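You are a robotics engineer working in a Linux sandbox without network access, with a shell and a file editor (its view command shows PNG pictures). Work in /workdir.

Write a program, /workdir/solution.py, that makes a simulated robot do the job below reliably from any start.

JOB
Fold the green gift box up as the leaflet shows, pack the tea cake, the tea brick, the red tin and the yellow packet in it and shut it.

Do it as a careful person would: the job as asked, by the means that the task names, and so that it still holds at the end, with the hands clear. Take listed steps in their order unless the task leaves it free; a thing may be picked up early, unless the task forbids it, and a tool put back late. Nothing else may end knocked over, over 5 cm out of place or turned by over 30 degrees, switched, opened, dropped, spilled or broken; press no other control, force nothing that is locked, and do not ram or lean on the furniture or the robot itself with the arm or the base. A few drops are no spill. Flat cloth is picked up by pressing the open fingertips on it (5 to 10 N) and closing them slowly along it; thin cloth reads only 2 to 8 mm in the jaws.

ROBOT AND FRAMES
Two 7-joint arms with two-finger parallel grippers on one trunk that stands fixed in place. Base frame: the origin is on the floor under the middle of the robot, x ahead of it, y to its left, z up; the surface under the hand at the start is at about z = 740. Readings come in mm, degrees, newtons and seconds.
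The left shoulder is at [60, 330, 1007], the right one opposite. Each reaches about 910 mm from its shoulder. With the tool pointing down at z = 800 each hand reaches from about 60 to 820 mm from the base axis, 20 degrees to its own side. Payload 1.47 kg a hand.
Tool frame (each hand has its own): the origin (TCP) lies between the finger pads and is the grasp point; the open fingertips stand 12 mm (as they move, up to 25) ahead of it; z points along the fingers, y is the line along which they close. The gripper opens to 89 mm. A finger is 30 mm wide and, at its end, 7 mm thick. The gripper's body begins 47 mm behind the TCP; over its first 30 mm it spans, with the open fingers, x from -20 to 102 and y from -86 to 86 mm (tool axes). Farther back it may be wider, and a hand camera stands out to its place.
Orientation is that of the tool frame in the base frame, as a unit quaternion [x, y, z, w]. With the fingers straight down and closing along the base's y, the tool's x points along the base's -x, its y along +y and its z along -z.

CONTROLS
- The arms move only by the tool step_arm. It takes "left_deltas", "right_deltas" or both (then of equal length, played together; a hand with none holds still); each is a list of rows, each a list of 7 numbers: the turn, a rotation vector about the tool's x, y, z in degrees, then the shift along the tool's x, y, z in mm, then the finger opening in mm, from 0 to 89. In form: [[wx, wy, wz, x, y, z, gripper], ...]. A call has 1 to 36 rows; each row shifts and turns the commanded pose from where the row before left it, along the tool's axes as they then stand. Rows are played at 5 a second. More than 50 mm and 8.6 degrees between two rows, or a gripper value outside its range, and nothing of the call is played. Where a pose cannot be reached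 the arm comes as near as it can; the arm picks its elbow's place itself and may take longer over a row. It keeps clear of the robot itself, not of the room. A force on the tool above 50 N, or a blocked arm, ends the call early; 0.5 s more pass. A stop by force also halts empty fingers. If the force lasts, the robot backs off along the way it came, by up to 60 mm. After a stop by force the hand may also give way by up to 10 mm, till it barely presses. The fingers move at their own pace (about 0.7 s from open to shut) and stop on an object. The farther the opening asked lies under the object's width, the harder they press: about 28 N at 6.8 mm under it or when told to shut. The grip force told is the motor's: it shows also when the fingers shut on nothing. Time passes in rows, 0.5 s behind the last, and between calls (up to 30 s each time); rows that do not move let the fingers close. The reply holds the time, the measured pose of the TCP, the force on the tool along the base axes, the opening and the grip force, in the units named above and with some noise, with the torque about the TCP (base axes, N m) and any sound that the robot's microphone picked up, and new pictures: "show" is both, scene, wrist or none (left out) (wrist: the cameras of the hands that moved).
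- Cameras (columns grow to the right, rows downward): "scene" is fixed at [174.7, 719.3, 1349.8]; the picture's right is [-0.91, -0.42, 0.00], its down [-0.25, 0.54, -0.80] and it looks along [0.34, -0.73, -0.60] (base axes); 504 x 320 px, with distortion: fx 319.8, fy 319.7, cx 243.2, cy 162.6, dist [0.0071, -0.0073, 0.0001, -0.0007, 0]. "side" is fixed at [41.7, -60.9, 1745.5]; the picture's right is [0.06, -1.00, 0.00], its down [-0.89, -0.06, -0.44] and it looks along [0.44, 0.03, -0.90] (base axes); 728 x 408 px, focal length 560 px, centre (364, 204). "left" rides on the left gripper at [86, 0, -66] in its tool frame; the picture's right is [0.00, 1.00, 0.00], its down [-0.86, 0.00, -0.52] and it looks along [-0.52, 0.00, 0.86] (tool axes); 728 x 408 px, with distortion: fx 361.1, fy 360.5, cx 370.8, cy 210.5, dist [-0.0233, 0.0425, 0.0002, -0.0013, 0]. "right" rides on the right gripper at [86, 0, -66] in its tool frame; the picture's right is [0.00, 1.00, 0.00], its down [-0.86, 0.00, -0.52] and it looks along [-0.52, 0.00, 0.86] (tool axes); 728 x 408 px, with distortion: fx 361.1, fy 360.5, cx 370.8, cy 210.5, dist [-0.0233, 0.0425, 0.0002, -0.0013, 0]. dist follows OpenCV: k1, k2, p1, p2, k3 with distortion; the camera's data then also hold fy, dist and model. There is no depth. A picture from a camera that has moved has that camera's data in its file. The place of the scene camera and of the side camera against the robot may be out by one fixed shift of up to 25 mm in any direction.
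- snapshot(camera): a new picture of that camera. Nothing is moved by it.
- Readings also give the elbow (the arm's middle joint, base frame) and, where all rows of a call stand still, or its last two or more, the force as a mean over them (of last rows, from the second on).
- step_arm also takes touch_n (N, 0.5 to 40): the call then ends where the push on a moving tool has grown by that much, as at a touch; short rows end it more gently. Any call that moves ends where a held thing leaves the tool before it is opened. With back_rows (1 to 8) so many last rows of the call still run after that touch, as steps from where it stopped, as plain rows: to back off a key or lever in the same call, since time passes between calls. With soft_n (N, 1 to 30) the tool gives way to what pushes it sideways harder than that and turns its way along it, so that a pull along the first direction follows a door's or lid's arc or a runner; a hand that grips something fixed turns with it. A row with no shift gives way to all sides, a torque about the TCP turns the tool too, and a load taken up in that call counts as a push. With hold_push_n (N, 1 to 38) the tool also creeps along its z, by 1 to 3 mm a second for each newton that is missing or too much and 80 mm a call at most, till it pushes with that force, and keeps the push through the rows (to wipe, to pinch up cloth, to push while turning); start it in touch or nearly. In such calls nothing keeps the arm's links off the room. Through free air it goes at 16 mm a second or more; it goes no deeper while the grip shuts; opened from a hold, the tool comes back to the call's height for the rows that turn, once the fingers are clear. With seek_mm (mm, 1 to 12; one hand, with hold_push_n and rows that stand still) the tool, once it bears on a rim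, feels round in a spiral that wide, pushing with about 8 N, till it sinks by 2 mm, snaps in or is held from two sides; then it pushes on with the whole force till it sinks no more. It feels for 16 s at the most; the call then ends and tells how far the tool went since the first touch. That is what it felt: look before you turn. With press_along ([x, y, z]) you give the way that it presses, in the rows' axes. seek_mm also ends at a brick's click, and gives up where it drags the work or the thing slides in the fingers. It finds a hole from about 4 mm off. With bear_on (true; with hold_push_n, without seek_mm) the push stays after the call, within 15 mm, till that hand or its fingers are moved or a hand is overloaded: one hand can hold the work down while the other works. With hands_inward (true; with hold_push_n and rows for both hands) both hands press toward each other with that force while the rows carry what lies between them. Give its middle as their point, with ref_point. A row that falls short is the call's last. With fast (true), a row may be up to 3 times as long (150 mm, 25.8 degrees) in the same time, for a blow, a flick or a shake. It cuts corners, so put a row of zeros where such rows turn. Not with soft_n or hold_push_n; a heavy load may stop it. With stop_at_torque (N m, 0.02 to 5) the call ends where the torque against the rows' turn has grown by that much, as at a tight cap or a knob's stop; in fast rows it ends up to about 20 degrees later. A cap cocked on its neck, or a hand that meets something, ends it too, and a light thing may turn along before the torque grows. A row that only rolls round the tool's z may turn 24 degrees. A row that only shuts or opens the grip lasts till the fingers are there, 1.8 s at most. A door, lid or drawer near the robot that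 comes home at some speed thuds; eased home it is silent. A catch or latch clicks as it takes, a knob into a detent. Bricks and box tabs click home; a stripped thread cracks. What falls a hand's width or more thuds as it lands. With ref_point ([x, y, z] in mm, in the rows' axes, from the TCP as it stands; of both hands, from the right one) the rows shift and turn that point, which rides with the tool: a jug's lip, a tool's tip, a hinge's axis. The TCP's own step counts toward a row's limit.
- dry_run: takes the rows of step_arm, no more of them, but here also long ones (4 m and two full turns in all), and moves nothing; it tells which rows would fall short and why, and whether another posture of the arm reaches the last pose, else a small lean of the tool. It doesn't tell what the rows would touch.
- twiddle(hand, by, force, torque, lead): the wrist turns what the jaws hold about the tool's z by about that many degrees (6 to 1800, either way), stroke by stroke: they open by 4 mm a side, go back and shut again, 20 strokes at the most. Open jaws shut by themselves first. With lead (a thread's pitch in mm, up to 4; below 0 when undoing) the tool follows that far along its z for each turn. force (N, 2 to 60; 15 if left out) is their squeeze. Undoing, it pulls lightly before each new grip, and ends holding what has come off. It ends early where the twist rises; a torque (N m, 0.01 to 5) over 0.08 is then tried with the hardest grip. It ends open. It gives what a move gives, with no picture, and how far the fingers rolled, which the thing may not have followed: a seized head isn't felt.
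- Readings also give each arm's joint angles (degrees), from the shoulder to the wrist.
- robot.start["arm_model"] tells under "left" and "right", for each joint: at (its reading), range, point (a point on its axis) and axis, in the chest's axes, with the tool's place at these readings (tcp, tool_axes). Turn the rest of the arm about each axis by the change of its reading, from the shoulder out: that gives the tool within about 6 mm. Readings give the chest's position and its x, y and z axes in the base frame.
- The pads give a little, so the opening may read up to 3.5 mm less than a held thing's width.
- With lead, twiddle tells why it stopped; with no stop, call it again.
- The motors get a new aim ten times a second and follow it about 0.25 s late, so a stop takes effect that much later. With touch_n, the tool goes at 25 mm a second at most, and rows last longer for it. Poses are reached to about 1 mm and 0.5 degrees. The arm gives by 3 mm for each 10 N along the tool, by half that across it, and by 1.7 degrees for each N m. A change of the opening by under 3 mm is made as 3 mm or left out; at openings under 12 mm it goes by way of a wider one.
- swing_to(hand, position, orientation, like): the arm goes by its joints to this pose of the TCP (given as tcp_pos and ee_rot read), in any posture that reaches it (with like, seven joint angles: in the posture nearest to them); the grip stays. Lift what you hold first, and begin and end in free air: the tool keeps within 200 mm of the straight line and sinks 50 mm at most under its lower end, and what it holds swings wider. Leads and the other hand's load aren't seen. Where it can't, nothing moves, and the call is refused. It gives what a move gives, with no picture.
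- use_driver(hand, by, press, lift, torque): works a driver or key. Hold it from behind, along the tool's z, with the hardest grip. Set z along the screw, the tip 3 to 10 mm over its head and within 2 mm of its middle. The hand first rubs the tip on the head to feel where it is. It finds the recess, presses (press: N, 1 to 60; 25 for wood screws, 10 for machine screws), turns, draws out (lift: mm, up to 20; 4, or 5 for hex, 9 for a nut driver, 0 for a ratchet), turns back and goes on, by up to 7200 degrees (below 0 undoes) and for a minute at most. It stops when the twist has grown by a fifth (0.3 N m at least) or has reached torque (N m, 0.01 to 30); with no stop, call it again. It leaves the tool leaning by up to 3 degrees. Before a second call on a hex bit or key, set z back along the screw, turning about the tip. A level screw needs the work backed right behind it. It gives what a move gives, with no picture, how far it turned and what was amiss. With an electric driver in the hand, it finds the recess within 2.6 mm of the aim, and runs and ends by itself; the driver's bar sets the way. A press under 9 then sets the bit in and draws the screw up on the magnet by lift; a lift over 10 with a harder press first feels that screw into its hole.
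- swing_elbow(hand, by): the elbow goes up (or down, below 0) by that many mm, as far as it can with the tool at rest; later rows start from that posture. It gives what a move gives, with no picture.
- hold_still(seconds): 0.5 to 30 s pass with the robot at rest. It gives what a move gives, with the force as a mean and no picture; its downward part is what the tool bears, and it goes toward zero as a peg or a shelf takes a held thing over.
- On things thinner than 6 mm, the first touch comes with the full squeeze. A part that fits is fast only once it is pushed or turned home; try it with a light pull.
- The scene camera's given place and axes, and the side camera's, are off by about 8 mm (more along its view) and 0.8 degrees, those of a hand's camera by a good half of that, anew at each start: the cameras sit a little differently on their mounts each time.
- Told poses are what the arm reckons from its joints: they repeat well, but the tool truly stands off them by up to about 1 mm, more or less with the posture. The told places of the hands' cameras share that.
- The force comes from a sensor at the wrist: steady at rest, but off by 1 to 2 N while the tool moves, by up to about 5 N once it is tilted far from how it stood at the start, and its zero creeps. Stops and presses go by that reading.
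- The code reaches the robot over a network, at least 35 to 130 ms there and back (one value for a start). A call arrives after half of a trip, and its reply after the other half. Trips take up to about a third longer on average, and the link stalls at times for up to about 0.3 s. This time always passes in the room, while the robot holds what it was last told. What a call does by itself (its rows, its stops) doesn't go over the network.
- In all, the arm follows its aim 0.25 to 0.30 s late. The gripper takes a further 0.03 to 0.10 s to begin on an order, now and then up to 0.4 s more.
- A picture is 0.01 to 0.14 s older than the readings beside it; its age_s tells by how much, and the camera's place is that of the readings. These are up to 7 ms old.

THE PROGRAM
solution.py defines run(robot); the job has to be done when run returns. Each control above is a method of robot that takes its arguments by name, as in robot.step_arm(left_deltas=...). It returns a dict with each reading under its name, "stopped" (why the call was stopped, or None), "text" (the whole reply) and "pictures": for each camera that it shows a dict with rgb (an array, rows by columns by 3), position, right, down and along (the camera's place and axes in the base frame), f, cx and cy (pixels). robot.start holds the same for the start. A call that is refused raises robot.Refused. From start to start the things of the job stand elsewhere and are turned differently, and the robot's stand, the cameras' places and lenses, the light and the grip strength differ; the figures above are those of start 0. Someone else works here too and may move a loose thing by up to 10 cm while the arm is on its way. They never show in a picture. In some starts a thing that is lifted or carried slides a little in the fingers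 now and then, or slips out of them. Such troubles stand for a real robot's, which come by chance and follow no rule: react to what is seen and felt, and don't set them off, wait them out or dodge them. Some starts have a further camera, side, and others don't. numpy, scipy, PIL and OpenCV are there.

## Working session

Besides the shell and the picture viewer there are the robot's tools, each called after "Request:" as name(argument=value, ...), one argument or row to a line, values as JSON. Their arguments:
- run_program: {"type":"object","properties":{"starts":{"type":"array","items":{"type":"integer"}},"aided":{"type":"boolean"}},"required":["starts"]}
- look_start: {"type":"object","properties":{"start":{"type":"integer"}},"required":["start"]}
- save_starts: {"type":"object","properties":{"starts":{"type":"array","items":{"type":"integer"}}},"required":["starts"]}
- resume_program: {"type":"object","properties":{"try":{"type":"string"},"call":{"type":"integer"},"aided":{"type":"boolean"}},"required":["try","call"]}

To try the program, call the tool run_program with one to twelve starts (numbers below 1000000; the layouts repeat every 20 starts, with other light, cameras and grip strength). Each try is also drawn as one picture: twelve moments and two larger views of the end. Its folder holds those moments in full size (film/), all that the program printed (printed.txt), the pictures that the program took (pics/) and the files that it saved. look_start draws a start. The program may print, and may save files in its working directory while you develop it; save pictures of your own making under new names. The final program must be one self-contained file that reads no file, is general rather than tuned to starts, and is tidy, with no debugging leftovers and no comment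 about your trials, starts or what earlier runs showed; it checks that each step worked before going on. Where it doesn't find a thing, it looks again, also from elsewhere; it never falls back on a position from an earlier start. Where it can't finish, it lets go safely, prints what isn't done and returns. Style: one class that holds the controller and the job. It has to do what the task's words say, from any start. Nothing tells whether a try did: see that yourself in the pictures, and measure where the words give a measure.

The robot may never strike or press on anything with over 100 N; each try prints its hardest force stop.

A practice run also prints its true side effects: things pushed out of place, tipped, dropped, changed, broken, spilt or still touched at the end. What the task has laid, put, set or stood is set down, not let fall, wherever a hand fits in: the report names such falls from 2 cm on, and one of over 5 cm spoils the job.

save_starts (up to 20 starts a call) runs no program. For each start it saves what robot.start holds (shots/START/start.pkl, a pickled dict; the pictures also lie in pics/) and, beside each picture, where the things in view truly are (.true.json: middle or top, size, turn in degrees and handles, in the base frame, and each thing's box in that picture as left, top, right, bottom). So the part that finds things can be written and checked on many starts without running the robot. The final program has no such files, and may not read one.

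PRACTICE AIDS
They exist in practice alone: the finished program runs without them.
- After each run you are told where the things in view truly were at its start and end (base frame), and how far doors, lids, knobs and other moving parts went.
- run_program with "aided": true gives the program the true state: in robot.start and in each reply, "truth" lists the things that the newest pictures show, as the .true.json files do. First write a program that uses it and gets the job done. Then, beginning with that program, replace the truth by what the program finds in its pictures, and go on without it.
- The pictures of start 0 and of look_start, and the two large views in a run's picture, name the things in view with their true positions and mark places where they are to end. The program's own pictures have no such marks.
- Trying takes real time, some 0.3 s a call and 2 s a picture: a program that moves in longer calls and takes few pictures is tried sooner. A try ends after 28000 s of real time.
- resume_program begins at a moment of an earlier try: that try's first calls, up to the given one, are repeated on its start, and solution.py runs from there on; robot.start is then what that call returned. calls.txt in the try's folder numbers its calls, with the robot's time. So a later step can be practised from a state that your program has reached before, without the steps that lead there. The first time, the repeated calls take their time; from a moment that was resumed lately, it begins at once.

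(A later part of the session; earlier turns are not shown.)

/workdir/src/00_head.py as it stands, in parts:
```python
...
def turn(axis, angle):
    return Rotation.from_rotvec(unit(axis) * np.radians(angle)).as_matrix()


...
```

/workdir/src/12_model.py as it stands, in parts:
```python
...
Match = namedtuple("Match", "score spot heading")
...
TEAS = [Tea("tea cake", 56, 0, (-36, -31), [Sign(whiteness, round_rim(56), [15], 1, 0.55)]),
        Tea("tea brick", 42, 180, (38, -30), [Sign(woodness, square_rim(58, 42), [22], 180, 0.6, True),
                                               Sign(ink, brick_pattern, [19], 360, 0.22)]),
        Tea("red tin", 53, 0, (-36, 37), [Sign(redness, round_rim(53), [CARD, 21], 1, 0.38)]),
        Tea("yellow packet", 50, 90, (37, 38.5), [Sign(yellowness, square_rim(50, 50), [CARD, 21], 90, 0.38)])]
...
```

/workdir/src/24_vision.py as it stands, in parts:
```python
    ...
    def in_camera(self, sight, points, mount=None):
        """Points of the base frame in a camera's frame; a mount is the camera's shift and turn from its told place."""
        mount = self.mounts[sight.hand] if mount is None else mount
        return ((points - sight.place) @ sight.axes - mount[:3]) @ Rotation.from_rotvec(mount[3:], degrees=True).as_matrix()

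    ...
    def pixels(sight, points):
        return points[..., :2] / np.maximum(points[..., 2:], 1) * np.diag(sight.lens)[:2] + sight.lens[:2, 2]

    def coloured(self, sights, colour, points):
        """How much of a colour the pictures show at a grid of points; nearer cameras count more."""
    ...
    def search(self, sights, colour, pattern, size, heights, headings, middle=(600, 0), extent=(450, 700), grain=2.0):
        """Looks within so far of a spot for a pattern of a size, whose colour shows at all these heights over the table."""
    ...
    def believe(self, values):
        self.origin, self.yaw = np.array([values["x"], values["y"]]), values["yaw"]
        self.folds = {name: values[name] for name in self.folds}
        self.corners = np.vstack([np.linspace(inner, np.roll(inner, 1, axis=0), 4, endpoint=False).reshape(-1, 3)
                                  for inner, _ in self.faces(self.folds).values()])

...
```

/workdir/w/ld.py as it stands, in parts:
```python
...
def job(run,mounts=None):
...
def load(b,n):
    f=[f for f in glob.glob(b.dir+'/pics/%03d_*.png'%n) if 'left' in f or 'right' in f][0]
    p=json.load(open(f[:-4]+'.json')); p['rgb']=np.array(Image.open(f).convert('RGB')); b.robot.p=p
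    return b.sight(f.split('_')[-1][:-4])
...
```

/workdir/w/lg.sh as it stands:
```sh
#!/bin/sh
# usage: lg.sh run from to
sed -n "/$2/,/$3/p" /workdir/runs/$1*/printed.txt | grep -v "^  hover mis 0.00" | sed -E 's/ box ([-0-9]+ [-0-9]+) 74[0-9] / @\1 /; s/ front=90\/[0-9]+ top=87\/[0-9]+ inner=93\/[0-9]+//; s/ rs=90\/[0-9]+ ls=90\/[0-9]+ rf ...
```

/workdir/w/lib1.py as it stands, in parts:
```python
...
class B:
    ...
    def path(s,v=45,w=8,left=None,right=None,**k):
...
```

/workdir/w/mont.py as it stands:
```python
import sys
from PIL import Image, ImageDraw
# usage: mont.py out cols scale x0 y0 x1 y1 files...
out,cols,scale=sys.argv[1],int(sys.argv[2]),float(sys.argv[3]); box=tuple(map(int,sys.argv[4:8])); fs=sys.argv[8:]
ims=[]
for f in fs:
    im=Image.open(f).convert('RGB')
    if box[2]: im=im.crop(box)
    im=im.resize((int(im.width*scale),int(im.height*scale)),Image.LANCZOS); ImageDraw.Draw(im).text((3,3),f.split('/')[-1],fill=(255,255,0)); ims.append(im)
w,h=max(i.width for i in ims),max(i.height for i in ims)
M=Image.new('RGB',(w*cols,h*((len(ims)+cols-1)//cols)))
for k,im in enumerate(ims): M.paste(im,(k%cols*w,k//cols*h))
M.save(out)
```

```bash
cd /workdir; for s in 52 53 54 55 56 57 58 59 60 61 63 64; do echo "-- $s"; sed -n '/== raise the right wing/,/== pack the tea cake/p' runs/071_start$s/printed.txt | grep "^pair\|second\|look\|Trouble" | sed -E 's/ box ([-0-9]+ [-0-9]+) 74[0-9] / @\1 /; s/ front=90\/[0-9]+ top=87\/[0-9]+ inner=93\/[0-9]+//; s/ rs=90\/[0-9]+ ls=90\/[0-9]+ rfe=90\/[0-9]+ lfe=90\/[0-9]+//; s/rbe=[0-9\/]+ lbe=[0-9\/]+//; s/  +/ /g; s/look mis.*vs last/look/' | tr '\n' '|' | sed 's/|pair/\npair/g'; echo; grep -h "caught\|free" runs/071_start$s/printed.txt | head -1 | sed -E 's/.*g[0-9.]+ //' ; done | cut -c1-190
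```

```text
-- 52
pair 12 ('left', 22, 22, 31, 1, 0, 0)| second r [ 42.5 242.6 23.3] F[ 3.7 -0.9 2.3] g17.9 rw=141 @491 -18 -160 0| look -1.9 -1.5 2.9 rw=82/84
pair 10 ('left', 20, 18, 48, 2, 1, 0)| second r [-49.1 242.7 23.1] F[-2.4 -0.8 5. ] g17.2 lw=134 @493 -18 -162 0| look 3.5 0.4 -1.7 rw=82/84 lw=82/134
pair 23 ('left', 22, 23, 39, 0, 1, 0)| second r [ -0. 248.9 21.8] F[-0.1 3. 1.8] g17.6 tuck=146 @494 -18 -162 0| look -0.0 -1.2 -0.2 tuck=86/88 rw=82/84 lw=82/80|
back=91 lid=42 tuck=88 rw=84 lw=80 box 497 -15 741 -161 0
-- 53
pair 26 ('right', 23, 24, 40, 0, 1, 0)| second l [ 53.3 218.8 21.7] F[ 4.6 -0.1 1.8] g17.1 rw=140 @369 64 179 0| look 1.5 0.1 -0.5 rw=84/83
pair 28 ('left', 24, 24, 40, 0, 1, 0)| second r [-50.7 218.4 22.3] F[-4.6 1.6 2.2] g17.6 lw=142 @369 64 179 0| look -0.2 0.8 0.3 rw=84/83 lw=85/142
pair 25 ('left', 22, 23, 39, 0, 1, 0)| second r [ 0.5 251. 24.2] F[-1. 2.7 1.8] g17.6 tuck=141 @369 64 179 0| look 0.7 -0.6 -0.1 tuck=83/85 rw=86/83 lw=85/85|
-- 54
pair 26 ('right', 23, 24, 35, 0, 1, 0)| second l [ 51.7 218.5 21.6] F[ 4.4 -0.8 2.1] g17.6 rw=143 @479 47 161 0| look -0.5 0.4 0.2 rw=85/143
pair 27 ('left', 24, 24, 40, 0, 1, 0)| second r [-50. 217.8 22.5] F[-4.5 0.5 2.1] g17.6 lw=140 @479 46 161 0| look 0.7 0.8 -0.1 rw=84/85 lw=84/83
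pair 25 ('left', 22, 24, 39, 0, 1, 0)| second r [ 0.3 249.8 22.8] F[0.5 2.9 1.3] g17.2 tuck=144 @479 47 160 0| look -0.3 -0.7 -0.2 tuck=86/86 rw=84/85 lw=84/83|
lid=90 tuck=91 rw=88 lw=88 ls=89 box 484 45 741 161 0
-- 55

-- 56
pair 13 ('left', 22, 22, 31, 1, 0, 0)| second r [ 48.6 242.9 23.6] F[ 3.7 -0.9 2.6] g17.7 rw=136 @498 9 -159 0| look -1.6 -0.1 1.0 rw=81/81
pair 11 ('left', 20, 22, 47, 1, 1, 0)| second r [ 50.1 243.5 22.9] F[1.5 0.5 3. ] g16.8 rw=142 @496 9 -160 0| look -1.0 -0.5 -0.2 rw=84/85
pair 15 ('left', 21, 22, 48, 2, 1, 0)| second r [-51.9 242.2 23.5] F[-2.1 -1.6 4.7] g17.2 lw=133 @497 9 -161 0| look 2.6 0.4 -1.3 rw=83/85 lw=80/133
pair 10 ('left', 17, 18, 47, 2, 1, 0)| second r [-50.3 242.8 19. ] F[-3.8 -0.4 2.3] g17.7 lw=148 @498 9 -161 0| look 0.6 0.8 0.1 rw=83/85 lw=89/148
pair 24 ('left', 22, 23, 39, 0, 1, 0)| second r [ 0.4 249. 22.5] F[-0.7 2.9 1.6] g17.7 tuck=145 @499 9 -161 0| look -0.7 -1.3 -0.2 tuck=87/87 rw=83/85 lw=89/88|
lid=89 tuck=90 rw=88 lw=88 rs=89 ls=90 box 499 9 741 -162 0
-- 57
pair 26 ('right', 23, 24, 40, 0, 1, 0)| second l [ 52.1 217.8 22.2] F[5. 0. 1.6] g18.4 rw=141 @454 174 167 0| look 0.1 -0.3 -0.1 rw=84/84
pair 27 ('left', 24, 24, 40, 0, 1, 0)| second r [-49.9 218.8 22. ] F[-4.8 0. 1.6] g17.6 lw=143 @453 173 167 0| look 0.1 -0.0 0.1 rw=83/84 lw=86/86
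pair 25 ('left', 22, 25, 39, 0, 1, 0)| second r [ 0.3 248.4 23.9] F[-0.5 2.5 1.1] g17.6 tuck=143 @454 173 167 0| look -0.9 -0.0 -0.2 tuck=83/85 rw=83/84 lw=86/86|
lid=91 tuck=89 rw=88 lw=88 ls=89 box 457 172 741 168 0
-- 58

-- 59
pair 16 ('right', 24, 22, 28, 1, 1, 2)| second l [ 51. 242.4 24.6] F[ 2.9 -1.4 4. ] g17.0 rw=138 @402 44 -21 0| look 2.1 -0.7 1.2 rw=82/138
pair 10 ('left', 24, 11, 17, 1, 1, 0)| second r [-48.9 195.6 25.1] F[-2.5 1.2 4.9] g16.6 lw=129 @416 39 -18 0| look 13.7 -4.4 2.2 rw=83/82 lw=75/77
pair 11 ('left', 22, 11, 47, 1, 1, 0)| second r [-48.6 194.2 21.1] F[-3.7 -0.3 2.3] g17.0 lw=146 @415 39 -18 0| look -0.6 0.5 -0.0 rw=83/82 lw=86/87
pair 25 ('right', 22, 23, 39, 0, 1, 0)| second l [ -0.2 250.1 23.4] F[-0.4 3.4 1.1] g17.0 tuck=142 @416 39 -18 0| look 0.2 0.5 0.2 tuck=83/85 rw=83/82 lw=86/87|
lid=90 tuck=90 rw=88 lw=88 rs=89 box 416 41 741 -18 0
-- 60
pair 31 ('left', 25, 25, 71, 0, 0, 0)| look -1.8 0.3 5.8 
pair 26 ('right', 23, 24, 40, 0, 1, 0)| second l [ 51.9 218.6 23.1] F[ 5. -0.8 2.1] g17.7 rw=140 @440 85 175 0| look 1.9 0.8 -0.4 rw=85/83
pair 28 ('left', 24, 24, 40, 0, 1, 0)| second r [-50.6 220. 21.7] F[-4. 0.6 2. ] g18.0 lw=143 @440 85 175 0| look -0.2 0.0 0.2 rw=84/83 lw=87/143
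pair 25 ('left', 22, 25, 39, 0, 1, 0)| second r [ 0.2 248. 23.6] F[0.9 1.9 1.6] g17.1 tuck=145 @440 85 175 0| look 0.0 1.0 -0.0 tuck=82/86 rw=84/83 lw=87/86|
lid=89 tuck=91 rw=88 lw=88 ls=89 box 442 84 741 176 0
-- 61
pair 22 ('right', 19, 24, 40, 0, 1, 0)| second l [ 50.5 219. 20.3] F[4.4 1.2 2.1] g17.2 rw=144 @532 66 171 0| look 3.0 0.4 -0.2 rw=86/86
pair 27 ('left', 24, 24, 40, 0, 1, 0)| second r [-49.7 219.7 22.9] F[-3.7 0.2 2.4] g17.5 lw=141 @532 66 171 0| look -0.2 -0.3 0.2 rw=86/86 lw=85/84
pair 25 ('left', 22, 25, 39, 0, 1, 0)| second r [ 0.9 248.1 24. ] F[-1.1 1.2 2.5] g17.5 tuck=143 @533 66 171 0| look 0.8 0.1 0.1 tuck=80/85 rw=85/86 lw=85/84|
lid=84 tuck=92 rw=87 lw=87 ls=89 box 535 65 741 171 0
-- 63
pair 26 ('right', 23, 24, 40, 0, 1, 0)| second l [ 50.9 218.8 21.4] F[ 4.7 -0.4 1.7] g17.0 rw=144 @450 24 177 0| look 2.7 1.1 -0.6 rw=85/86
pair 27 ('left', 24, 24, 38, 0, 1, 0)| second r [-49.5 218.7 22.7] F[-4.1 -0.2 1.7] g18.1 lw=140 @449 24 177 0| look -0.1 -0.1 0.3 rw=85/86 lw=84/140
pair 25 ('left', 22, 25, 39, 0, 1, 0)| second r [ 0.2 247.9 23.2] F[-1.4 2.2 2.5] g16.6 tuck=145 @450 24 177 0| look -0.6 0.9 -0.3 tuck=83/86 rw=85/85 lw=84/83|
lid=90 tuck=90 rw=88 lw=88 ls=89 box 452 24 741 178 0
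-- 64
pair 30 ('left', 24, 24, 88, 0, 0, 0)| look 1.5 6.1 -0.2 
pair 11 ('left', 22, 22, 31, 1, 0, 0)| second r [ 41. 242. 22.] F[ 4.6 -1.9 2.1] g17.7 rw=139 @517 -3 -156 0| look -1.1 0.2 2.7 rw=82/83
pair 5 ('left', 17, 15, 48, 2, 1, 0)| second r [-50.5 241.6 23.4] F[-2.1 -1.5 5.5] g16.7 lw=134 @517 -4 -158 0| look 2.1 0.2 -1.4 rw=81/83 lw=82/134
pair 22 ('left', 22, 23, 39, 0, 1, 0)| second r [ 0.4 248.8 22.7] F[-0.3 2.7 1.3] g17.3 tuck=143 @518 -3 -158 0| look -0.4 0.2 -0.4 tuck=84/85 rw=82/82 lw=81/80|
back=91 lid=42 tuck=85 rw=83 lw=80 rs=89 box 517 -1 741 -158 0
```

```bash
cd /workdir; for s in 55 58; do echo "-- $s"; w/lg.sh 071_start$s "== turn the front ears" "XXXX" | grep -v "^ edge\|^ preload" | head -42; done
```

```text
-- 55
== turn the front ears in t=418 cpu=79
pair 27 ('right', 22, 22, 72, 0, 1, 0)
 press r [ 1.8 109.6 9.1] F[ 1.3 -0.9 21.1] g61.6 @536 25 -173 0
 hover mis 0.012 vs truth 0.5 0.5 -0.3 vs last 3.0 0.3 0.2
 over l [ 60.8 -54.5 24.1] F[-0.2 -0.8 0.1] g0.0 rfe=153 @536 25 -173 0
 over l [-63.2 -55.1 24.2] F[ 0.8 -0.2 0.2] g0.0 lfe=149 @536 25 -173 0
 look mis 0.006 vs truth -2.0 -0.2 -0.5 vs last -0.6 -0.4 -0.0 rs=79/78 ls=77/77 rfe=89/90 lfe=86/88 rbe=93/95 lbe=90/90
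 tea cake 0.72 [-6. -3.] 
== lock the front wall t=498 cpu=90
pair 26 ('right', 22, 23, 50, 0, 1, 0)
 press r [ 0.6 44. 9.3] F[-0.8 5.5 34.5] g30.1 @535 25 -173 0
 square l [ -0.1 -167.7 54. ] F[ 0.3 0.2 -0.2] g56.3 front=0 top=1 inner=-0 rs=83 ls=91 rfe=90 lfe=88 @535 26 -173 0
 first l [ 0.7 -131.6 47.2] F[-1.4 -9.4 8.6] g58.8 inner=46 front=-0 top=12 @535 25 -173 0
 laden [-0.1 -2.5 0.6] [0.4 0.2 0.2]
 pinch l [ -0.5 -90.1 49.6] F[-0.4 -2.1 3.9] g3.1 front=80 top=2 inner=9 rs=83 ls=90 rfe=90 lfe=89 @535 25 -173 0
 behind l [ -0.8 -152.7 55. ] F[ 0.5 0.1 -0.2] g24.8 front=34 top=37 inner=19 rs=83 ls=90 rfe=90 lfe=88 @536 25 -173 0
 up l [ -0.4 -69.7 50.3] F[ 0. -1.6 1.7] g31.1 front=89 top=54 inner=27 rs=83 ls=90 rfe=95 lfe=90 @536 25 -173 0
 jam l [ -0.6 -62.7 38.6] F[ 0.2 -0.1 1.1] g33.6 front=89 top=61 inner=45 rs=86 ls=90 rfe=92 lfe=90 @536 20 -173 0
Trouble while trying to lock the front wall: the inner wall catches on the ears.
 look mis 0.008 vs truth -1.9 -0.9 -1.1 vs last 1.1 -8.7 -0.6 front=45/48 top=39/37 inner=36/29 rs=86/86 ls=91/90 rfe=88/90 lfe=86/88 rbe=93/95 lbe=90/90
 tea cake 0.69 [-6. -3.] 
== lock the front wall t=595 cpu=114
pair 4 ('right', 21, 2, 42, 0, 1, 0)
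 hover mis 0.021 vs truth -2.1 -6.1 -0.8 vs last -0.2 -5.2 0.3
 shift 5.2
 press r [ 2.3 44.3 6. ] F[-0.8 8.3 32.1] g31.1 @536 18 -173 0
 shift 4.1
 square l [ 0.9 -92.7 126.7] F[-0. -0.2 -0.3] g74.9 front=47 top=37 inner=29 rs=88 ls=91 rfe=90 lfe=88 @536 19 -173 0
 pinch l [ -0.3 -92.6 51.5] F[ 1.5 -6.1 6.8] g15.7 front=36 top=76 inner=28 rs=88 ls=90 rfe=90 lfe=88 @536 19 -173 0
Trouble while trying to lock the front wall: the front wall is not between the fingers.
 look mis 0.010 vs truth -2.1 0.0 -0.9 vs last -1.2 1.9 0.2 front=55/47 top=20/37 inner=28/12 rs=89/88 ls=90/90 rfe=88/90 lfe=89/88 rbe=94/95 lbe=91/90
== lock the front wall t=670 cpu=140
pair -0 ('right', 18, -2, 42, 0, 1, 0)
 press r [ 1.8 43.3 9. ] F[ 1.6 6.9 34.3] g31.1 @535 18 -173 0
 hover mis 0.011 vs truth 0.4 1.7 -0.2 vs last 2.5 2.7 0.7
 square l [ 0.1 -86.2 132.3] F[-0.1 0. 0.2] g74.9 front=47 top=37 inner=12 rs=89 ls=91 rfe=90 lfe=88 @535 19 -173 0
 pinch l [ -0.5 -93.2 51.2] F[ 2.8 -6. 7.6] g15.7 front=34 top=78 inner=24 rs=89 ls=91 rfe=90 lfe=88 @535 19 -173 0
Trouble while trying to lock the front wall: the front wall is not between the fingers.
 look mis 0.010 vs truth -2.1 -0.7 -1.0 vs last -0.0 0.3 -0.0 front=48/47 top=64/39 inner=-16/8 rs=90/89 ls=90/90 rfe=88/90 lfe=88/88 rbe=94/95 lbe=91/90
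== lock the front wall t=756 cpu=155
pair 2 ('right', 18, 0, 42, 0, 1, 0)
 hover mis 0.017 vs truth -2.1 -5.8 -1.0 vs last -0.1 -5.1 0.0
-- 58
== turn the front ears in t=531 cpu=101
pair 27 ('right', 23, 24, 72, 0, 1, 0)
 shift 6.0
 press r [ 1.4 109.3 9.4] F[ 2.5 -0.3 22.2] g61.2 @453 70 -150 0
 shift 4.1
 over l [ 62.6 -53.9 23.9] F[-0.5 -0.5 0.7] g0.0 rfe=154 @453 70 -150 0
 over l [-63.8 -53.4 26.1] F[ 0.2 -0.5 0.1] g0.0 lfe=154 @453 70 -150 0
 look mis 0.003 vs truth 0.7 0.7 -0.2 vs last 0.1 -0.2 0.1 rs=80/82 ls=76/75 rfe=89/90 lfe=89/90 rbe=102/102 lbe=99/99
== lock the front wall t=605 cpu=113
pair 23 ('right', 22, 20, 50, 0, 1, 0)
 shift 6.3
 press r [ 2.7 43.2 8.8] F[ 1. 9. 35.7] g32.5 @453 70 -150 0
 hover mis 0.010 vs truth 1.6 2.6 0.1 vs last 0.9 1.9 0.3
 square l [ 0.5 -167.7 52.4] F[-0. 0.4 0. ] g56.5 front=0 top=1 inner=-0 rs=90 ls=88 rfe=90 lfe=90 @453 71 -150 0
 first l [ 1.9 -129.7 45.9] F[-0.4 -2.7 0. ] g56.0 inner=38 front=9 top=10 @453 71 -150 0
 laden [-0.2 -2.7 0.1] [-0.1 0.6 0. ]
 pinch l [ 0.2 -89.1 47.5] F[-0.5 -0.4 -0.4] g3.2 front=82 top=3 inner=6 rs=90 ls=88 rfe=90 lfe=90 @453 71 -150 0
 behind l [ -0. -152.3 54.5] F[ 0.1 0.4 -0.4] g25.2 front=36 top=44 inner=15 rs=90 ls=88 rfe=90 lfe=90 @453 71 -150 0
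 up l [ 0.2 -69.8 50.2] F[-0.3 -1.3 2.5] g32.5 front=88 top=60 inner=24 rs=90 ls=88 rfe=90 lfe=90 @453 71 -150 0
 jam l [ -1. -70.1 12.9] F[ 0.5 0.6 -0.5] g31.5 front=88 top=97 inner=52 rs=90 ls=90 rfe=90 lfe=90 @453 72 -150 0
Trouble while trying to lock the front wall: the inner wall catches on the ears.
 look mis 0.003 vs truth 1.7 0.7 -0.3 vs last -1.0 3.0 -0.0 front=45/48 top=77/51 inner=109/26 rs=87/89 ls=90/88 rfe=88/89 lfe=88/89 rbe=102/102 lbe=99/99
== lock the front wall t=700 cpu=139
pair 24 ('right', 21, 21, 42, 0, 1, 0)
 hover mis 0.016 vs truth 1.9 -5.0 -0.1 vs last 0.2 -5.7 0.1
 shift 5.6
 press r [ 2.5 43. 7.9] F[ 2.1 8.8 35.1] g32.0 @451 73 -150 0
 hover mis 0.029 vs truth -0.9 5.4 0.4 vs last -2.6 4.7 0.7
 square l [ 0.4 -92. 125.3] F[ 0.1 -0.2 0.3] g75.2 front=48 top=51 inner=26 rs=92 ls=88 rfe=89 lfe=89 @450 74 -150 0
 pinch l [ -0.2 -92.5 49.2] F[ 0.2 -6.8 8.2] g15.5 front=33 top=98 inner=6 rs=92 ls=88 rfe=89 lfe=89 @451 74 -150 0
Trouble while trying to lock the front wall: the front wall is not between the fingers.
 look mis 0.006 vs truth 0.4 0.9 0.2 vs last -2.3 0.2 0.4 front=45/48 top=51/53 inner=11/-0 rs=91/92 ls=89/88 rfe=88/89 lfe=88/89 rbe=102/102 lbe=99/99
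 yellow packet 0.63 [ 2. -6.] 0
== lock the front wall t=785 cpu=163
pair 5 ('right', 18, 3, 42, 0, 1, 0)
 shift 6.6
 press r [ 2.3 42.5 8.4] F[ 4. 8.3 36.5] g32.0 @450 74 -150 0
 square l [ -0.5 -92.7 126.2] F[-0.3 -0.1 0.1] g75.2 front=47 top=53 inner=-0 rs=92 ls=88 rfe=89 lfe=89 @450 75 -150 0
 pinch l [ -0.5 -92.4 50.4] F[ 0.7 -7.3 7.9] g14.8 front=33 top=96 inner=6 rs=92 ls=88 rfe=89 lfe=89 @450 75 -150 0
Trouble while trying to lock the front wall: the front wall is not between the fingers.
 look mis 0.006 vs truth -0.1 0.1 0.4 vs last -0.5 1.3 0.3 front=54/48 top=-10/50 inner=61/-2 rs=91/92 ls=88/88 rfe=88/89 lfe=88/89 rbe=102/102 lbe=99/99
== lock the front wall t=872 cpu=189
```

```bash
cd /workdir; for s in 54 56 61; do echo "-- $s"; w/lg.sh 071_start$s "== shut the lid" "XXXX" | grep -v "^ edge\|^ preload\|^pair\|hover\|^ shift\|packet\|red tin\|tea " | cut -c1-150| head -24; done; ls runs/071_start56; ls runs/071_start56/film
```

```text
-- 54
== shut the lid t=1165 cpu=187
 press l [ 1.2 -84.4 47.4] F[ 1.1 0.4 16.7] g36.7 @482 45 161 0
 spread r [-58.2 35.6 35.3] F[-0. -0.2 0.2] g0.0 rs=89 ls=89 @484 45 161 0
 look mis 0.005 vs truth 1.5 1.7 0.7 vs last 1.3 -0.2 0.6 back=13/20 lid=7/-1 tuck=83/86 rbe=105/102 lbe=101/100 rw=83/85 lw=80/83
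 press l [ 1.1 -84.4 46.8] F[ 1.6 -0.8 21. ] g37.1 @484 45 161 0
 push r [ 0.2 -10.1 95.2] F[0.2 0.9 0.8] g36.3 back=91 lid=64 tuck=86 @484 45 161 0
 tuck r [ -0.3 -18.8 72.9] F[0.3 4.1 3. ] g35.9 l [ 1.1 -85.8 48.6] F[ 3.7 -3.8 25.5] g36.7 lid=79 tuck=97 @484 45 161 0
 press r [ -0. -21.9 56.4] F[-0.2 -0.5 1.6] g36.3 lid=89 tuck=91 @484 45 162 0
 free r [ -0.5 -22. 95.5] F[ 0.1 -0.2 -0.3] g36.3 lid=90 tuck=91 rw=88 lw=88 ls=89 @484 45 161 0
 look mis 0.008 vs truth 1.9 0.4 0.4 vs last 0.4 -1.3 -0.3 back=91/91 lid=102/90 tuck=88/91 rbe=104/102 lbe=101/100 rw=87/88 lw=88/88
The box is folded, packed and shut.
end t=1302 cpu=204 12:02:12
-- 56
== shut the lid t=1281 cpu=206
 press l [ 1.3 -86.1 46.9] F[ 0.6 -0.1 20.2] g37.2 @498 9 -162 0
 spread r [-57.7 34.6 36.2] F[ 0.5 -0.5 -0.2] g0.0 rs=89 ls=89 @498 9 -162 0
 look mis 0.003 vs truth -0.4 -0.3 0.6 vs last 0.6 -0.5 -0.0 back=22/20 lid=-3/-1 tuck=86/87 rbe=91/91 lbe=93/93 rw=84/85 lw=90/88
 press l [ 2.3 -85.8 46.9] F[ 0.9 -0.3 20.5] g36.7 @498 9 -162 0
 push r [-0.8 -9.3 93.1] F[-0.9 1.5 1.4] g36.0 back=91 lid=65 tuck=87 @499 9 -162 0
 tuck r [ -0.4 -18.8 70. ] F[-0.8 0.9 2.1] g36.0 l [ 2. -86.1 48.8] F[ 1.3 -4.3 24.4] g37.2 lid=81 tuck=98 @499 9 -162 0
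 press r [ -0.7 -21.3 54.8] F[0.4 0.5 2.5] g36.0 lid=91 tuck=90 @499 9 -162 0
 free r [ -0.2 -21.8 92.8] F[-0.4 0.1 -0.1] g36.0 lid=89 tuck=90 rw=88 lw=88 rs=89 ls=90 @499 9 -162 0
 look mis 0.007 vs truth -1.1 -0.2 0.9 vs last 0.2 0.1 0.2 back=84/87 lid=91/89 tuck=88/90 rbe=91/89 lbe=93/89 rw=99/88 lw=88/88
The box is folded, packed and shut.
end t=1416 cpu=216 12:03:49
-- 61
== shut the lid t=1251 cpu=196
 press l [ 1.9 -85.3 46.4] F[ 1.4 0. 16.3] g36.8 @534 65 171 0
 spread r [-57.6 34.9 36.5] F[ 0. -0.2 -0.4] g0.0 rs=89 ls=89 @535 65 171 0
 look mis 0.005 vs truth 1.3 1.8 0.3 vs last 1.6 -0.1 0.1 back=17/21 lid=3/-1 tuck=82/84 rbe=104/102 lbe=98/98 rw=85/86 lw=82/84
 press l [ 1.9 -84.7 46.3] F[ 1.2 -0.6 20.5] g37.5 @535 65 171 0
 push r [ -0.2 -10.1 96.9] F[-0.3 1.3 0.7] g36.0 back=91 lid=63 tuck=84 @535 65 171 0
 tuck r [ -0.1 -19.7 73.1] F[0. 1.1 1.2] g36.0 l [ 1.6 -85.5 48.6] F[ 3. -2.9 21.9] g37.5 lid=79 tuck=98 @535 65 171 0
 press r [ -0.1 -21.5 57.6] F[-0.1 0.1 1.1] g35.5 lid=89 tuck=91 @535 65 171 0
 free r [ -0.5 -22. 97.3] F[ 0.1 0.2 -0.5] g36.0 lid=84 tuck=92 rw=87 lw=87 ls=89 @535 65 171 0
 look mis 0.007 vs truth 2.7 0.4 0.1 vs last 1.4 -1.4 -0.3 back=87/87 lid=86/84 tuck=85/92 rbe=101/94 lbe=98/94 rw=90/87 lw=88/87
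== shut the lid t=1373 cpu=207
 press l [ 1. -85.2 46.7] F[ 1.5 0. 20. ] g36.8 @535 65 171 0
 push r [-0. -9.3 92.6] F[-0.1 0.2 -0.1] g35.5 back=86 lid=82 tuck=91 @535 65 171 0
 tuck r [ 0. -19. 69.7] F[-0.8 -0.1 1.7] g35.5 l [ 0.7 -85.3 48.7] F[ 2.7 -0.5 21.3] g37.2 lid=85 tuck=92 @535 65 171 0
 press r [ -0.5 -21.4 54.3] F[-0.2 -0.6 2.5] g35.5 lid=93 tuck=87 @535 65 171 0
 free r [ -0.3 -21.3 92.9] F[-0.2 -0.1 -0.2] g35.5 lid=93 tuck=86 rw=88 lw=88 ls=90 @535 64 171 0
 look mis 0.008 vs truth 1.1 1.1 0.1 vs last -1.7 -0.4 0.0 back=89/89 lid=108/93 tuck=88/86 rbe=100/90 lbe=98/90 rw=89/88 lw=88/88
The box is folded, packed and shut.
end t=1459 cpu=214 12:04:22
calls.txt
film
film.png
pics
printed.txt
solution.py
state_0083.5.pkl
state_0110.1.pkl
state_0144.2.pkl
state_0177.5.pkl
state_0253.9.pkl
state_0337.2.pkl
state_0415.8.pkl
state_0494.9.pkl
state_0616.9.pkl
state_0708.4.pkl
state_0788.1.pkl
state_0869.9.pkl
state_0946.7.pkl
state_1027.0.pkl
state_1060.4.pkl
state_1120.5.pkl
state_1147.7.pkl
state_1184.2.pkl
state_1229.0.pkl
state_1280.9.pkl
state_1333.0.pkl
state_1405.3.pkl
00_0s.png
01_43s.png
02_97s.png
03_140s.png
04_209s.png
05_295s.png
06_486s.png
07_671s.png
08_884s.png
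09_1035s.png
10_1214s.png
11_1416s.png
```

```bash
cd /workdir; head -12 runs/071_start53/printed.txt | cut -c1-200; grep -n "brick" runs/071_start53/printed.txt | head -20 | cut -c1-150;  w/lg.sh 071_start53 "== pack the tea brick" "XXXX" | cut -c1-170| head -30; ls runs/071_start53/pics | wc -l
```

```text
wall 11:35:39
calibrate 0.0018 0.0013
survey 740.700205997116 198 Match(score=0.8478411436080933, spot=array([578, 124]), heading=-6.0) {'left': array([ 3.6,  2.3, -4. ,  0.1, -0.4, -0.7]), 'right': array([ 0.3,  0.3, -5.6, -0.4, -0.1, -0
  look mis 0.002 vs truth 0.8 1.4 -0.4 vs last 0.0 -0.4 0.2
  tea cake 0.78 [3. 6.] 
== raise the right side t=85 cpu=30
pair 22 ('left', 23, 24, 25, 0, 1, 0)
  hover mis 0.004 vs truth 0.7 1.1 -0.1 vs last -0.1 -0.3 0.2
  press l [-25.7  -1.2   8.1] F[-5.3 -1.4 38.2] g63.3 box 368 62 741 179 0
  hover mis 0.008 vs truth 2.2 -0.8 -0.4 vs last 1.4 -2.2 -0.1
  edge r [105.    0.5   2.8] F[5.2 0.4 6.1] g57.1 box 368 62 741 179 0
  preload r [104.    0.3   2.3] F[15.  -2.4  3.1] g58.8 box 368 62 741 179 0
110:== pack the tea brick t=748 cpu=118
112:Trouble while trying to pack the tea brick: the tea brick is not between the fingers.
114:== pack the tea brick t=784 cpu=128
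115:  tea brick 0.30 [-41.   7.] 88
116:  tea brick 0.29 [-43.   5.] 88
117:Trouble while trying to pack the tea brick: the tea brick is never where it was seen.
119:== pack the tea brick t=836 cpu=142
120:  tea brick 0.29 [-43.   6.] 88
121:  tea brick 0.30 [-1. 29.] 0
122:Trouble while trying to pack the tea brick: the tea brick is never where it was seen.
124:== pack the tea brick t=885 cpu=161
125:Trouble while trying to pack the tea brick: the fingers met something at the tea brick.
127:== pack the tea brick t=919 cpu=170
128:Trouble while trying to pack the tea brick: the tea brick is never where it was seen.
130:== pack the tea brick t=1041 cpu=212
131:  tea brick 0.29 [-40.  -5.] 88
132:  tea brick 0.30 [-40.  -5.] 88
133:Trouble while trying to pack the tea brick: the tea brick is never where it was seen.
135:Giving up: could not pack the tea brick. Not done: pack the tea brick; pack the red tin; pack the yellow packet; pack the tea cake; lift the lid; 
== pack the tea brick t=748 cpu=118
 grip r [-76.3 386.4 2.5] F[ 0.4 -0.1 0.2] g36.7 @370 64 179 0
Trouble while trying to pack the tea brick: the tea brick is not between the fingers.
 look mis 0.004 vs truth 1.4 1.7 0.1 vs last 0.3 0.0 -0.1 tuck=83/85 rbe=93/93 lbe=92/92 rw=86/83 lw=85/85
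== pack the tea brick t=784 cpu=128
 tea brick 0.30 [-41. 7.] 88
 tea brick 0.29 [-43. 5.] 88
Trouble while trying to pack the tea brick: the tea brick is never where it was seen.
 look mis 0.004 vs truth 1.5 1.8 0.1 vs last 0.0 0.1 0.0 tuck=83/85 rbe=93/93 lbe=91/92 rw=86/83 lw=85/85
== pack the tea brick t=836 cpu=142
 tea brick 0.29 [-43. 6.] 88
 tea brick 0.30 [-1. 29.] 0
Trouble while trying to pack the tea brick: the tea brick is never where it was seen.
 look mis 0.005 vs truth 1.2 2.1 0.1 vs last -0.3 0.3 0.1 tuck=82/85 rbe=93/93 lbe=91/92 rw=86/83 lw=85/85
== pack the tea brick t=885 cpu=161
Trouble while trying to pack the tea brick: the fingers met something at the tea brick.
 look mis 0.004 vs truth 1.5 1.9 -0.6 vs last -6.7 0.8 1.3 tuck=70/68 rbe=93/93 lbe=91/92 rw=86/83 lw=85/85
== pack the tea brick t=919 cpu=170
Trouble while trying to pack the tea brick: the tea brick is never where it was seen.
 look mis 0.004 vs truth 1.4 2.1 -0.5 vs last -0.2 0.1 0.1 tuck=65/68 rbe=92/93 lbe=91/92 rw=85/83 lw=85/85
== pack the tea brick t=1041 cpu=212
 tea brick 0.29 [-40. -5.] 88
 tea brick 0.30 [-40. -5.] 88
Trouble while trying to pack the tea brick: the tea brick is never where it was seen.
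 look mis 0.004 vs truth 1.3 2.2 -0.5 vs last -0.1 0.1 0.0 tuck=66/68 rbe=92/93 lbe=91/92 rw=86/83 lw=85/85
Giving up: could not pack the tea brick. Not done: pack the tea brick; pack the red tin; pack the yellow packet; pack the tea cake; lift the lid; shut the lid.
end t=1140 cpu=246 12:00:14
220
```

```bash
cd /workdir/runs/071_start53; awk '$0 ~ /snapshot/' calls.txt | awk '{print}' | sed -n '1,3p'; grep -n "snapshot" calls.txt | awk -F'[ =]+' '1' | grep -E " (7[4-9][0-9]|8[0-3][0-9])\.[0-9]" | cut -c1-100; ls pics | sed -n '150,200p' | tr '\n' ' '; python3 - <<'E'
import pickle,glob
for f in sorted(glob.glob('state_*.pkl')):
    d=pickle.load(open(f,'rb')); print(f, d['teas'].get('tea brick'))
E
```

```text
5 6.1 s snapshot
6 6.3 s snapshot
9 15.9 s snapshot
329:329 748.5 s snapshot
330:330 748.7 s snapshot
334:334 763.4 s snapshot
345:345 784.4 s snapshot
346:346 784.5 s snapshot
350:350 796.8 s snapshot
355:355 808.7 s snapshot
359:359 816.5 s snapshot
363:363 824.4 s snapshot
369:369 836.0 s snapshot
370:370 836.1 s snapshot
401_left.png 405_left.json 405_left.png 409_left.json 409_left.png 416_left.json 416_left.png 417_right.json 417_right.png 421_left.json 421_left.png 425_left.json 425_left.png 429_left.json 429_left.png 433_left.json 433_left.png 440_left.json 440_left.png 441_right.json 441_right.png 445_left.json 445_left.png 454_left.json 454_left.png 455_right.json 455_right.png 460_right.json 460_right.png 466_left.json 466_left.png 467_right.json 467_right.png 471_right.json 471_right.png 478_left.json 478_left.png 479_right.json 479_right.png 483_right.json 483_right.png 489_left.json 489_left.png 490_right.json 490_right.png 494_right.json 494_right.png 501_left.json 501_left.png 502_right.json 502_right.png state_0085.0.pkl (0.3447045087814331, array([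 440., -322.]), 184.0)
state_0159.8.pkl (0.3447045087814331, array([ 440., -322.]), 184.0)
state_0232.0.pkl (0.3447045087814331, array([ 440., -322.]), 184.0)
state_0311.9.pkl (0.3447045087814331, array([ 440., -322.]), 184.0)
state_0384.6.pkl (0.3447045087814331, array([ 440., -322.]), 184.0)
state_0496.2.pkl (0.3447045087814331, array([ 440., -322.]), 184.0)
state_0566.4.pkl (0.3447045087814331, array([ 440., -322.]), 184.0)
state_0637.1.pkl (0.3447045087814331, array([ 440., -322.]), 184.0)
state_0708.0.pkl (0.3447045087814331, array([ 440., -322.]), 184.0)
state_0748.4.pkl (0.3447045087814331, array([ 440., -322.]), 184.0)
state_0784.2.pkl (0.33526918292045593, array([ 367., -258.]), 184.0)
state_0836.0.pkl (0.4166167080402374, array([ 367., -260.]), 184.0)
state_0885.1.pkl (0.29398399591445923, array([ 367., -259.]), 184.0)
state_0919.4.pkl (0.2260654866695404, array([ 367., -259.]), 184.0)
state_1041.4.pkl None
state_1130.1.pkl None
```

```bash
cd /workdir/runs/071_start53; sed -n '329,346p' calls.txt | tr '\n' ';'; python3 /workdir/w/mont.py /workdir/w/a.png 2 0.9 0 0 728 408 pics/330_right.png pics/334_right.png pics/346_right.png pics/350_*.png pics/355_*.png pics/359_*.png; ls pics | grep "^3[2-6].*png" | tr '\n' ' '
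```

```text
329 748.5 s snapshot;330 748.7 s snapshot;331 757.5 s swing_to;332 761.7 s swing_to;333 763.4 s step_arm;334 763.4 s snapshot;335 767.3 s step_arm;336 769.2 s step_arm;337 771.0 s step_arm;338 772.3 s step_arm;339 773.9 s step_arm;340 776.8 s swing_to;341 778.2 s step_arm;342 779.3 s step_arm;343 782.8 s swing_to;344 784.2 s step_arm;345 784.4 s snapshot;346 784.5 s snapshot;320_left.png 321_right.png 324_left.png 330_right.png 337_side.png 344_side.png 356_left.png 357_right.png 360_left.png Traceback (most recent call last):
  File "/workdir/w/mont.py", line 7, in <module>
    im=Image.open(f).convert('RGB')
       ~~~~~~~~~~^^^
    fp = builtins.open(filename, "rb")
FileNotFoundError: [Errno 2] No such file or directory: 'pics/334_right.png'
```

View /workdir/w/a.png

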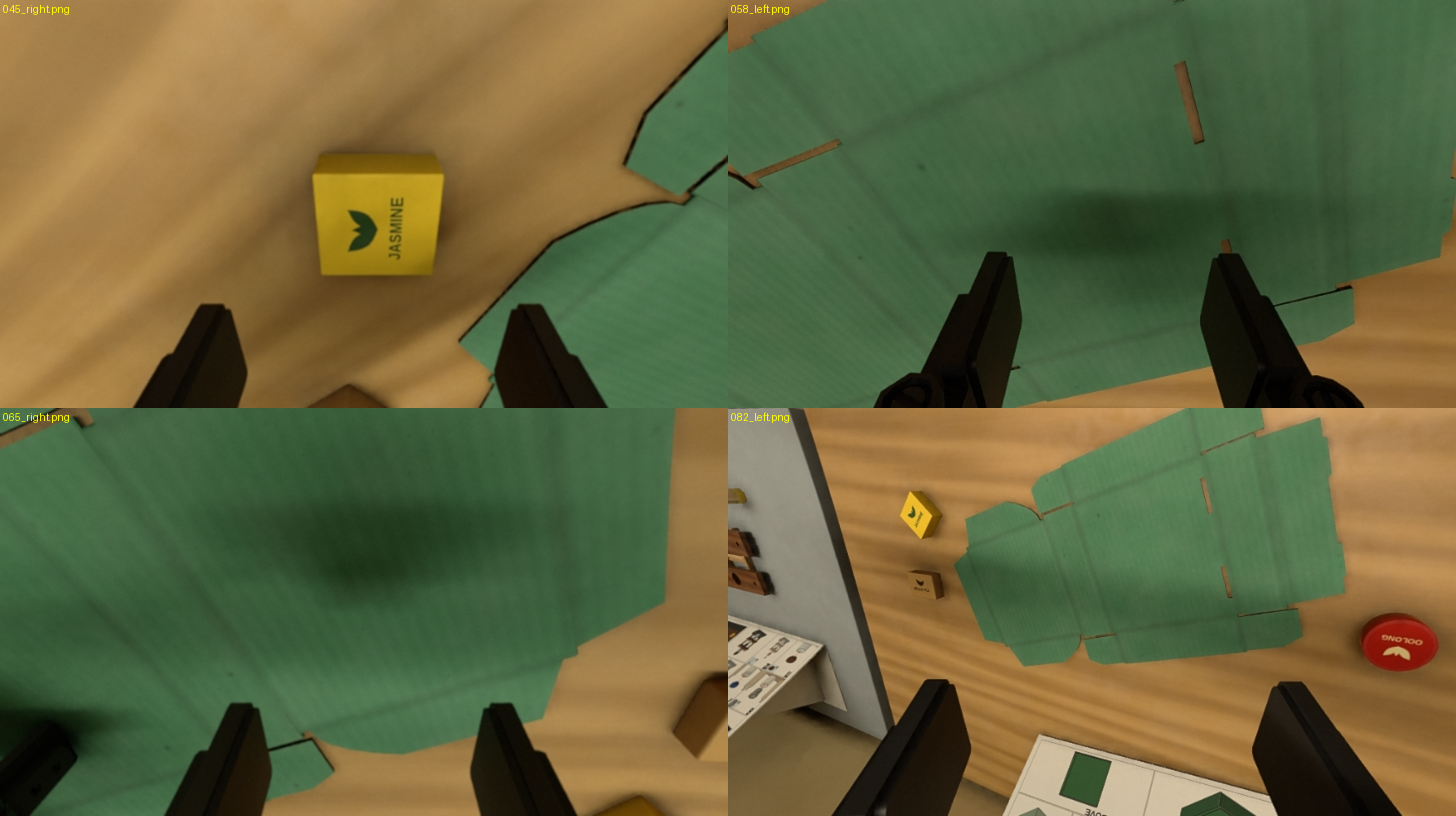

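```bash
cd /workdir; cat > w/pm.py <<'E'
import sys,glob,os,re
# usage: pm.py run t0 t1 -> lists picture files taken between the times
def pics(run):
    d=glob.glob('/workdir/runs/'+run+'*')[0]
    ts=[float(l.split()[1]) for l in open(d+'/calls.txt') if 'snapshot' in l]
    fs=sorted([f for f in glob.glob(d+'/pics/*.png') if not os.path.basename(f).startswith('000')],key=lambda f:int(os.path.basename(f).split('_')[0]))
    assert len(ts)==len(fs),(len(ts),len(fs))
    return list(zip(ts,fs))
if __name__=='__main__':
    for t,f in pics(sys.argv[1]):
        if float(sys.argv[2])<=t<=float(sys.argv[3]) and 'side' not in f and 'scene' not in f: print(f) if len(sys.argv)>4 else print(t,os.path.basename(f))
E
python3 w/pm.py 071_start53 745 830;  python3 w/mont.py w/a.png 2 0.9 0 0 728 408 $(python3 w/pm.py 071_start53 748.6 830 f | sed -n '1,2p;4,7p')
```

```text
748.5 374_left.png
748.7 375_right.png
763.4 379_right.png
784.4 390_left.png
784.5 391_right.png
796.8 396_right.png
808.7 401_left.png
816.5 405_left.png
824.4 409_left.png
```

View /workdir/w/a.png

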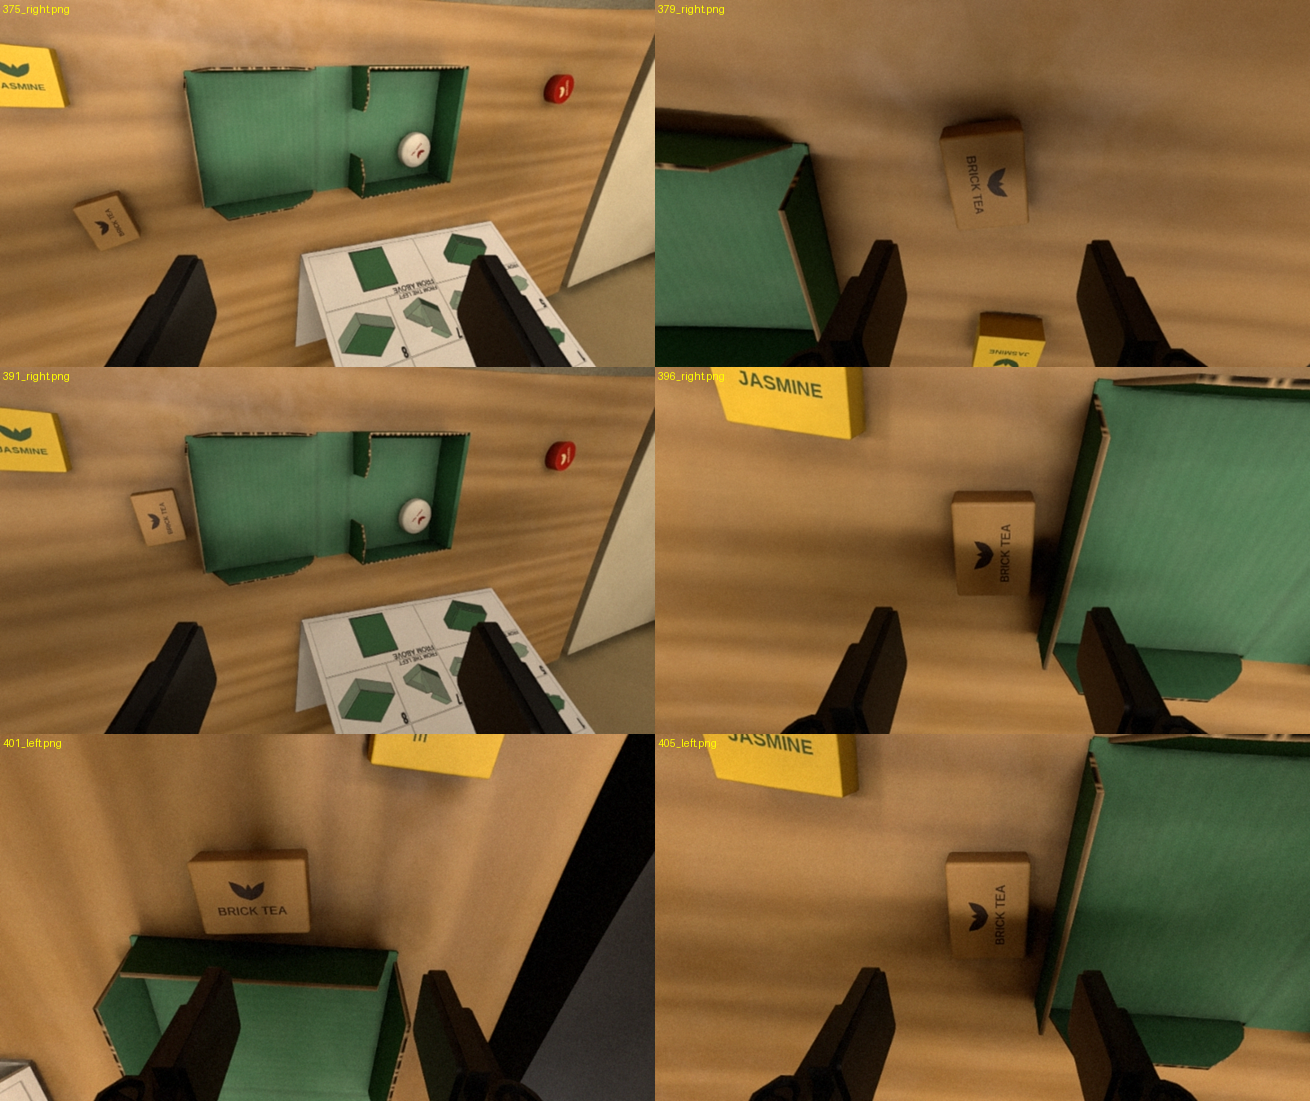

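```bash
cd /workdir; cat w/ld.py; cat runs/071_start53/pics/379_right.json | head -c 900; nproc; python3 - <<'E'
from PIL import Image
im=Image.open('/workdir/runs/071_start53/pics/401_left.png').crop((200,110,360,235)).resize((800,625),Image.LANCZOS); im.save('/workdir/w/a.png')
E
```

```text
import sys; sys.path.insert(0,'/workdir')
import solution as S, json, glob, pickle, re, ast, numpy as np, time
from PIL import Image
np.set_printoptions(precision=1,suppress=True,linewidth=220)
class R:
    def __init__(s,st): s.start=pickle.load(open(f'/workdir/shots/{st%20}/start.pkl','rb'))
    def snapshot(s,camera): return {'pictures':{camera:s.p}}
def job(run,mounts=None):
    d=glob.glob(f'/workdir/runs/{run}*')[0]; st=int(d.split('start')[1]); b=S.GiftBoxJob(R(st)); b.dir=d
    def covered(sight,hand):
        m=np.zeros(sight.rgb.shape[:2],np.uint8)
        if hand==sight.hand:
            A=np.array([[0,1,0],[-.86,0,-.52],[-.52,0,.86]]); g=b.offgap
            for s_ in(-1,1):
                for *p,r in((0,s_*(g/2+3),5,17),(0,s_*(g/2+8),-22,18)):
                    q=A@(np.array(p)-[86,0,-66]); S.cv2.circle(m,np.round(b.pixels(sight,q)).astype(int).tolist(),int(1.3*r*sight.lens[0,0]/q[2]),1,-1)
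        return m>0
    b.covered=covered; b.offgap=89
    m=re.search(r'^survey (\S+) (\S+) .*(\{.*\})',open(d+'/printed.txt').read(),re.M)
    if m: b.table=float(m[1]); b.mounts=eval(m[3],{'array':np.array})
    else: b.table,b.mounts=mounts
    fs=[f for f in sorted(glob.glob(d+'/pics/*.png')) if '000_' not in f]
    for h in S.HANDS: load(b,int([f for f in fs if h in f][0].split('/')[-1].split('_')[0]))
    return b
def load(b,n):
    f=[f for f in glob.glob(b.dir+'/pics/%03d_*.png'%n) if 'left' in f or 'right' in f][0]
    p=json.load(open(f[:-4]+'.json')); p['rgb']=np.array(Image.open(f).convert('RGB')); b.robot.p=p
    return b.sight(f.split('_')[-1][:-4])
def short(v): return ' '.join(f"{''.join(w[0] for w in n.split()) if ' ' in n else n}={x:.1f}" for n,x in v.items() if abs(x)>.5)
def things(st):
    T={}
    for f in sorted(glob.glob(f'/workdir/shots/{st%20}/pics/000_*.true.json')):
        for t in json.load(open(f))['things']: T[t['name']]=t
    return T
{"position": [526.0, -315.9, 906.7], "right": [0.0692, -0.9976, -0.0027], "down": [-0.856, -0.0607, 0.5135], "along": [-0.5124, -0.0331, -0.8582], "f": 361.1, "cx": 370.8, "cy": 210.5, "fy": 360.5, "dist": [-0.0233, 0.0425, 0.0002, -0.0013, 0], "model": "radial", "age_s": 0.017}2
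```

```bash
cd /workdir/w; cat > bk.py <<'E'
from ld import *
import pm, os
S.log=lambda *a,**k:None
def cases(run):
    "yields (kind, t, sights, spot, heading, packed)"
    b=job(run); ps=[(t,f) for t,f in pm.pics(run) if 'side' not in f and 'scene' not in f]
    sts=[(float(f.split('_')[-1][:-4]),pickle.load(open(f,'rb'))) for f in sorted(glob.glob(b.dir+'/state_*.pkl'))]
    num=lambda f:int(os.path.basename(f).split('_')[0])
    for i,(t,f) in enumerate(ps):
        here=[d for ts,d in sts if abs(ts-t)<.06]; prev=[d for ts,d in sts if ts<=t+.06]
        d=prev[-1] if prev else sts[0][1]
        br=d['teas'].get('tea brick')
        if not br: continue
        b.table_edge=d['table_edge']; b.believe(d['belief']); b.teas={k:S.Match(*v) for k,v in d['teas'].items()}
        pk=bool(d['set_down'].get('tea brick'))
        if here: yield b,'look',t,[load(b,num(ps[i-1][1])),load(b,num(f))],br[1],br[2],pk,f
        elif not any(abs(ts-t)<.6 for ts,_ in sts):
            s=load(b,num(f)); q=b.in_camera(s,np.array([*br[1],b.table+19])); px=b.pixels(s,q)
            if q[2]>50 and 40<px[0]<690 and 40<px[1]<370 and s.clear[int(px[1]),int(px[0])]: yield b,('near' if q[2]<230 else 'one'),t,[s],br[1],br[2],pk,f
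if __name__=='__main__':
    import cv2
    ims=[]
    for r in (53,54,56,57,59,60,61,63):
        for b,k,t,ss,sp,h,pk,f in cases('071_start%d'%r):
            if k=='near' and not pk:
                tea=S.TEAS[1]; m=b.search(ss,S.ink,S.brick_pattern,48,[19],np.arange(h-12,h+12,1),sp,(50,50),0.5)
                u=np.arange(-36,36,.25); P=np.stack(np.broadcast_arrays(u[None,:],-u[20:-20,None],0*u[0]),-1)@S.turn(S.Z,m.heading).T+[*m.spot,b.table+19]
                im=b.coloured(ss,lambda c:c[...,0],P); print(r,t,round(m.score,2),m.spot-sp); ims.append(im); break
    cv2.imwrite('a.png',np.vstack([np.hstack(ims[:4]),np.hstack(ims[4:8])]).clip(0,255).astype('uint8'))
E
python3 bk.py
```

```text
53 763.4 0.26 [ 0. -1.]
54 96.1 0.31 [ 0.5 -0.5]
56 93.2 0.31 [ 1. -1.]
57 98.8 0.27 [-0.5  1.5]
59 968.6 0.26 [0.5 0.5]
60 835.1 0.31 [ 0.  -1.5]
61 542.7 0.29 [-3.5 -5.5]
63 772.4 0.22 [-3.   1.5]
```

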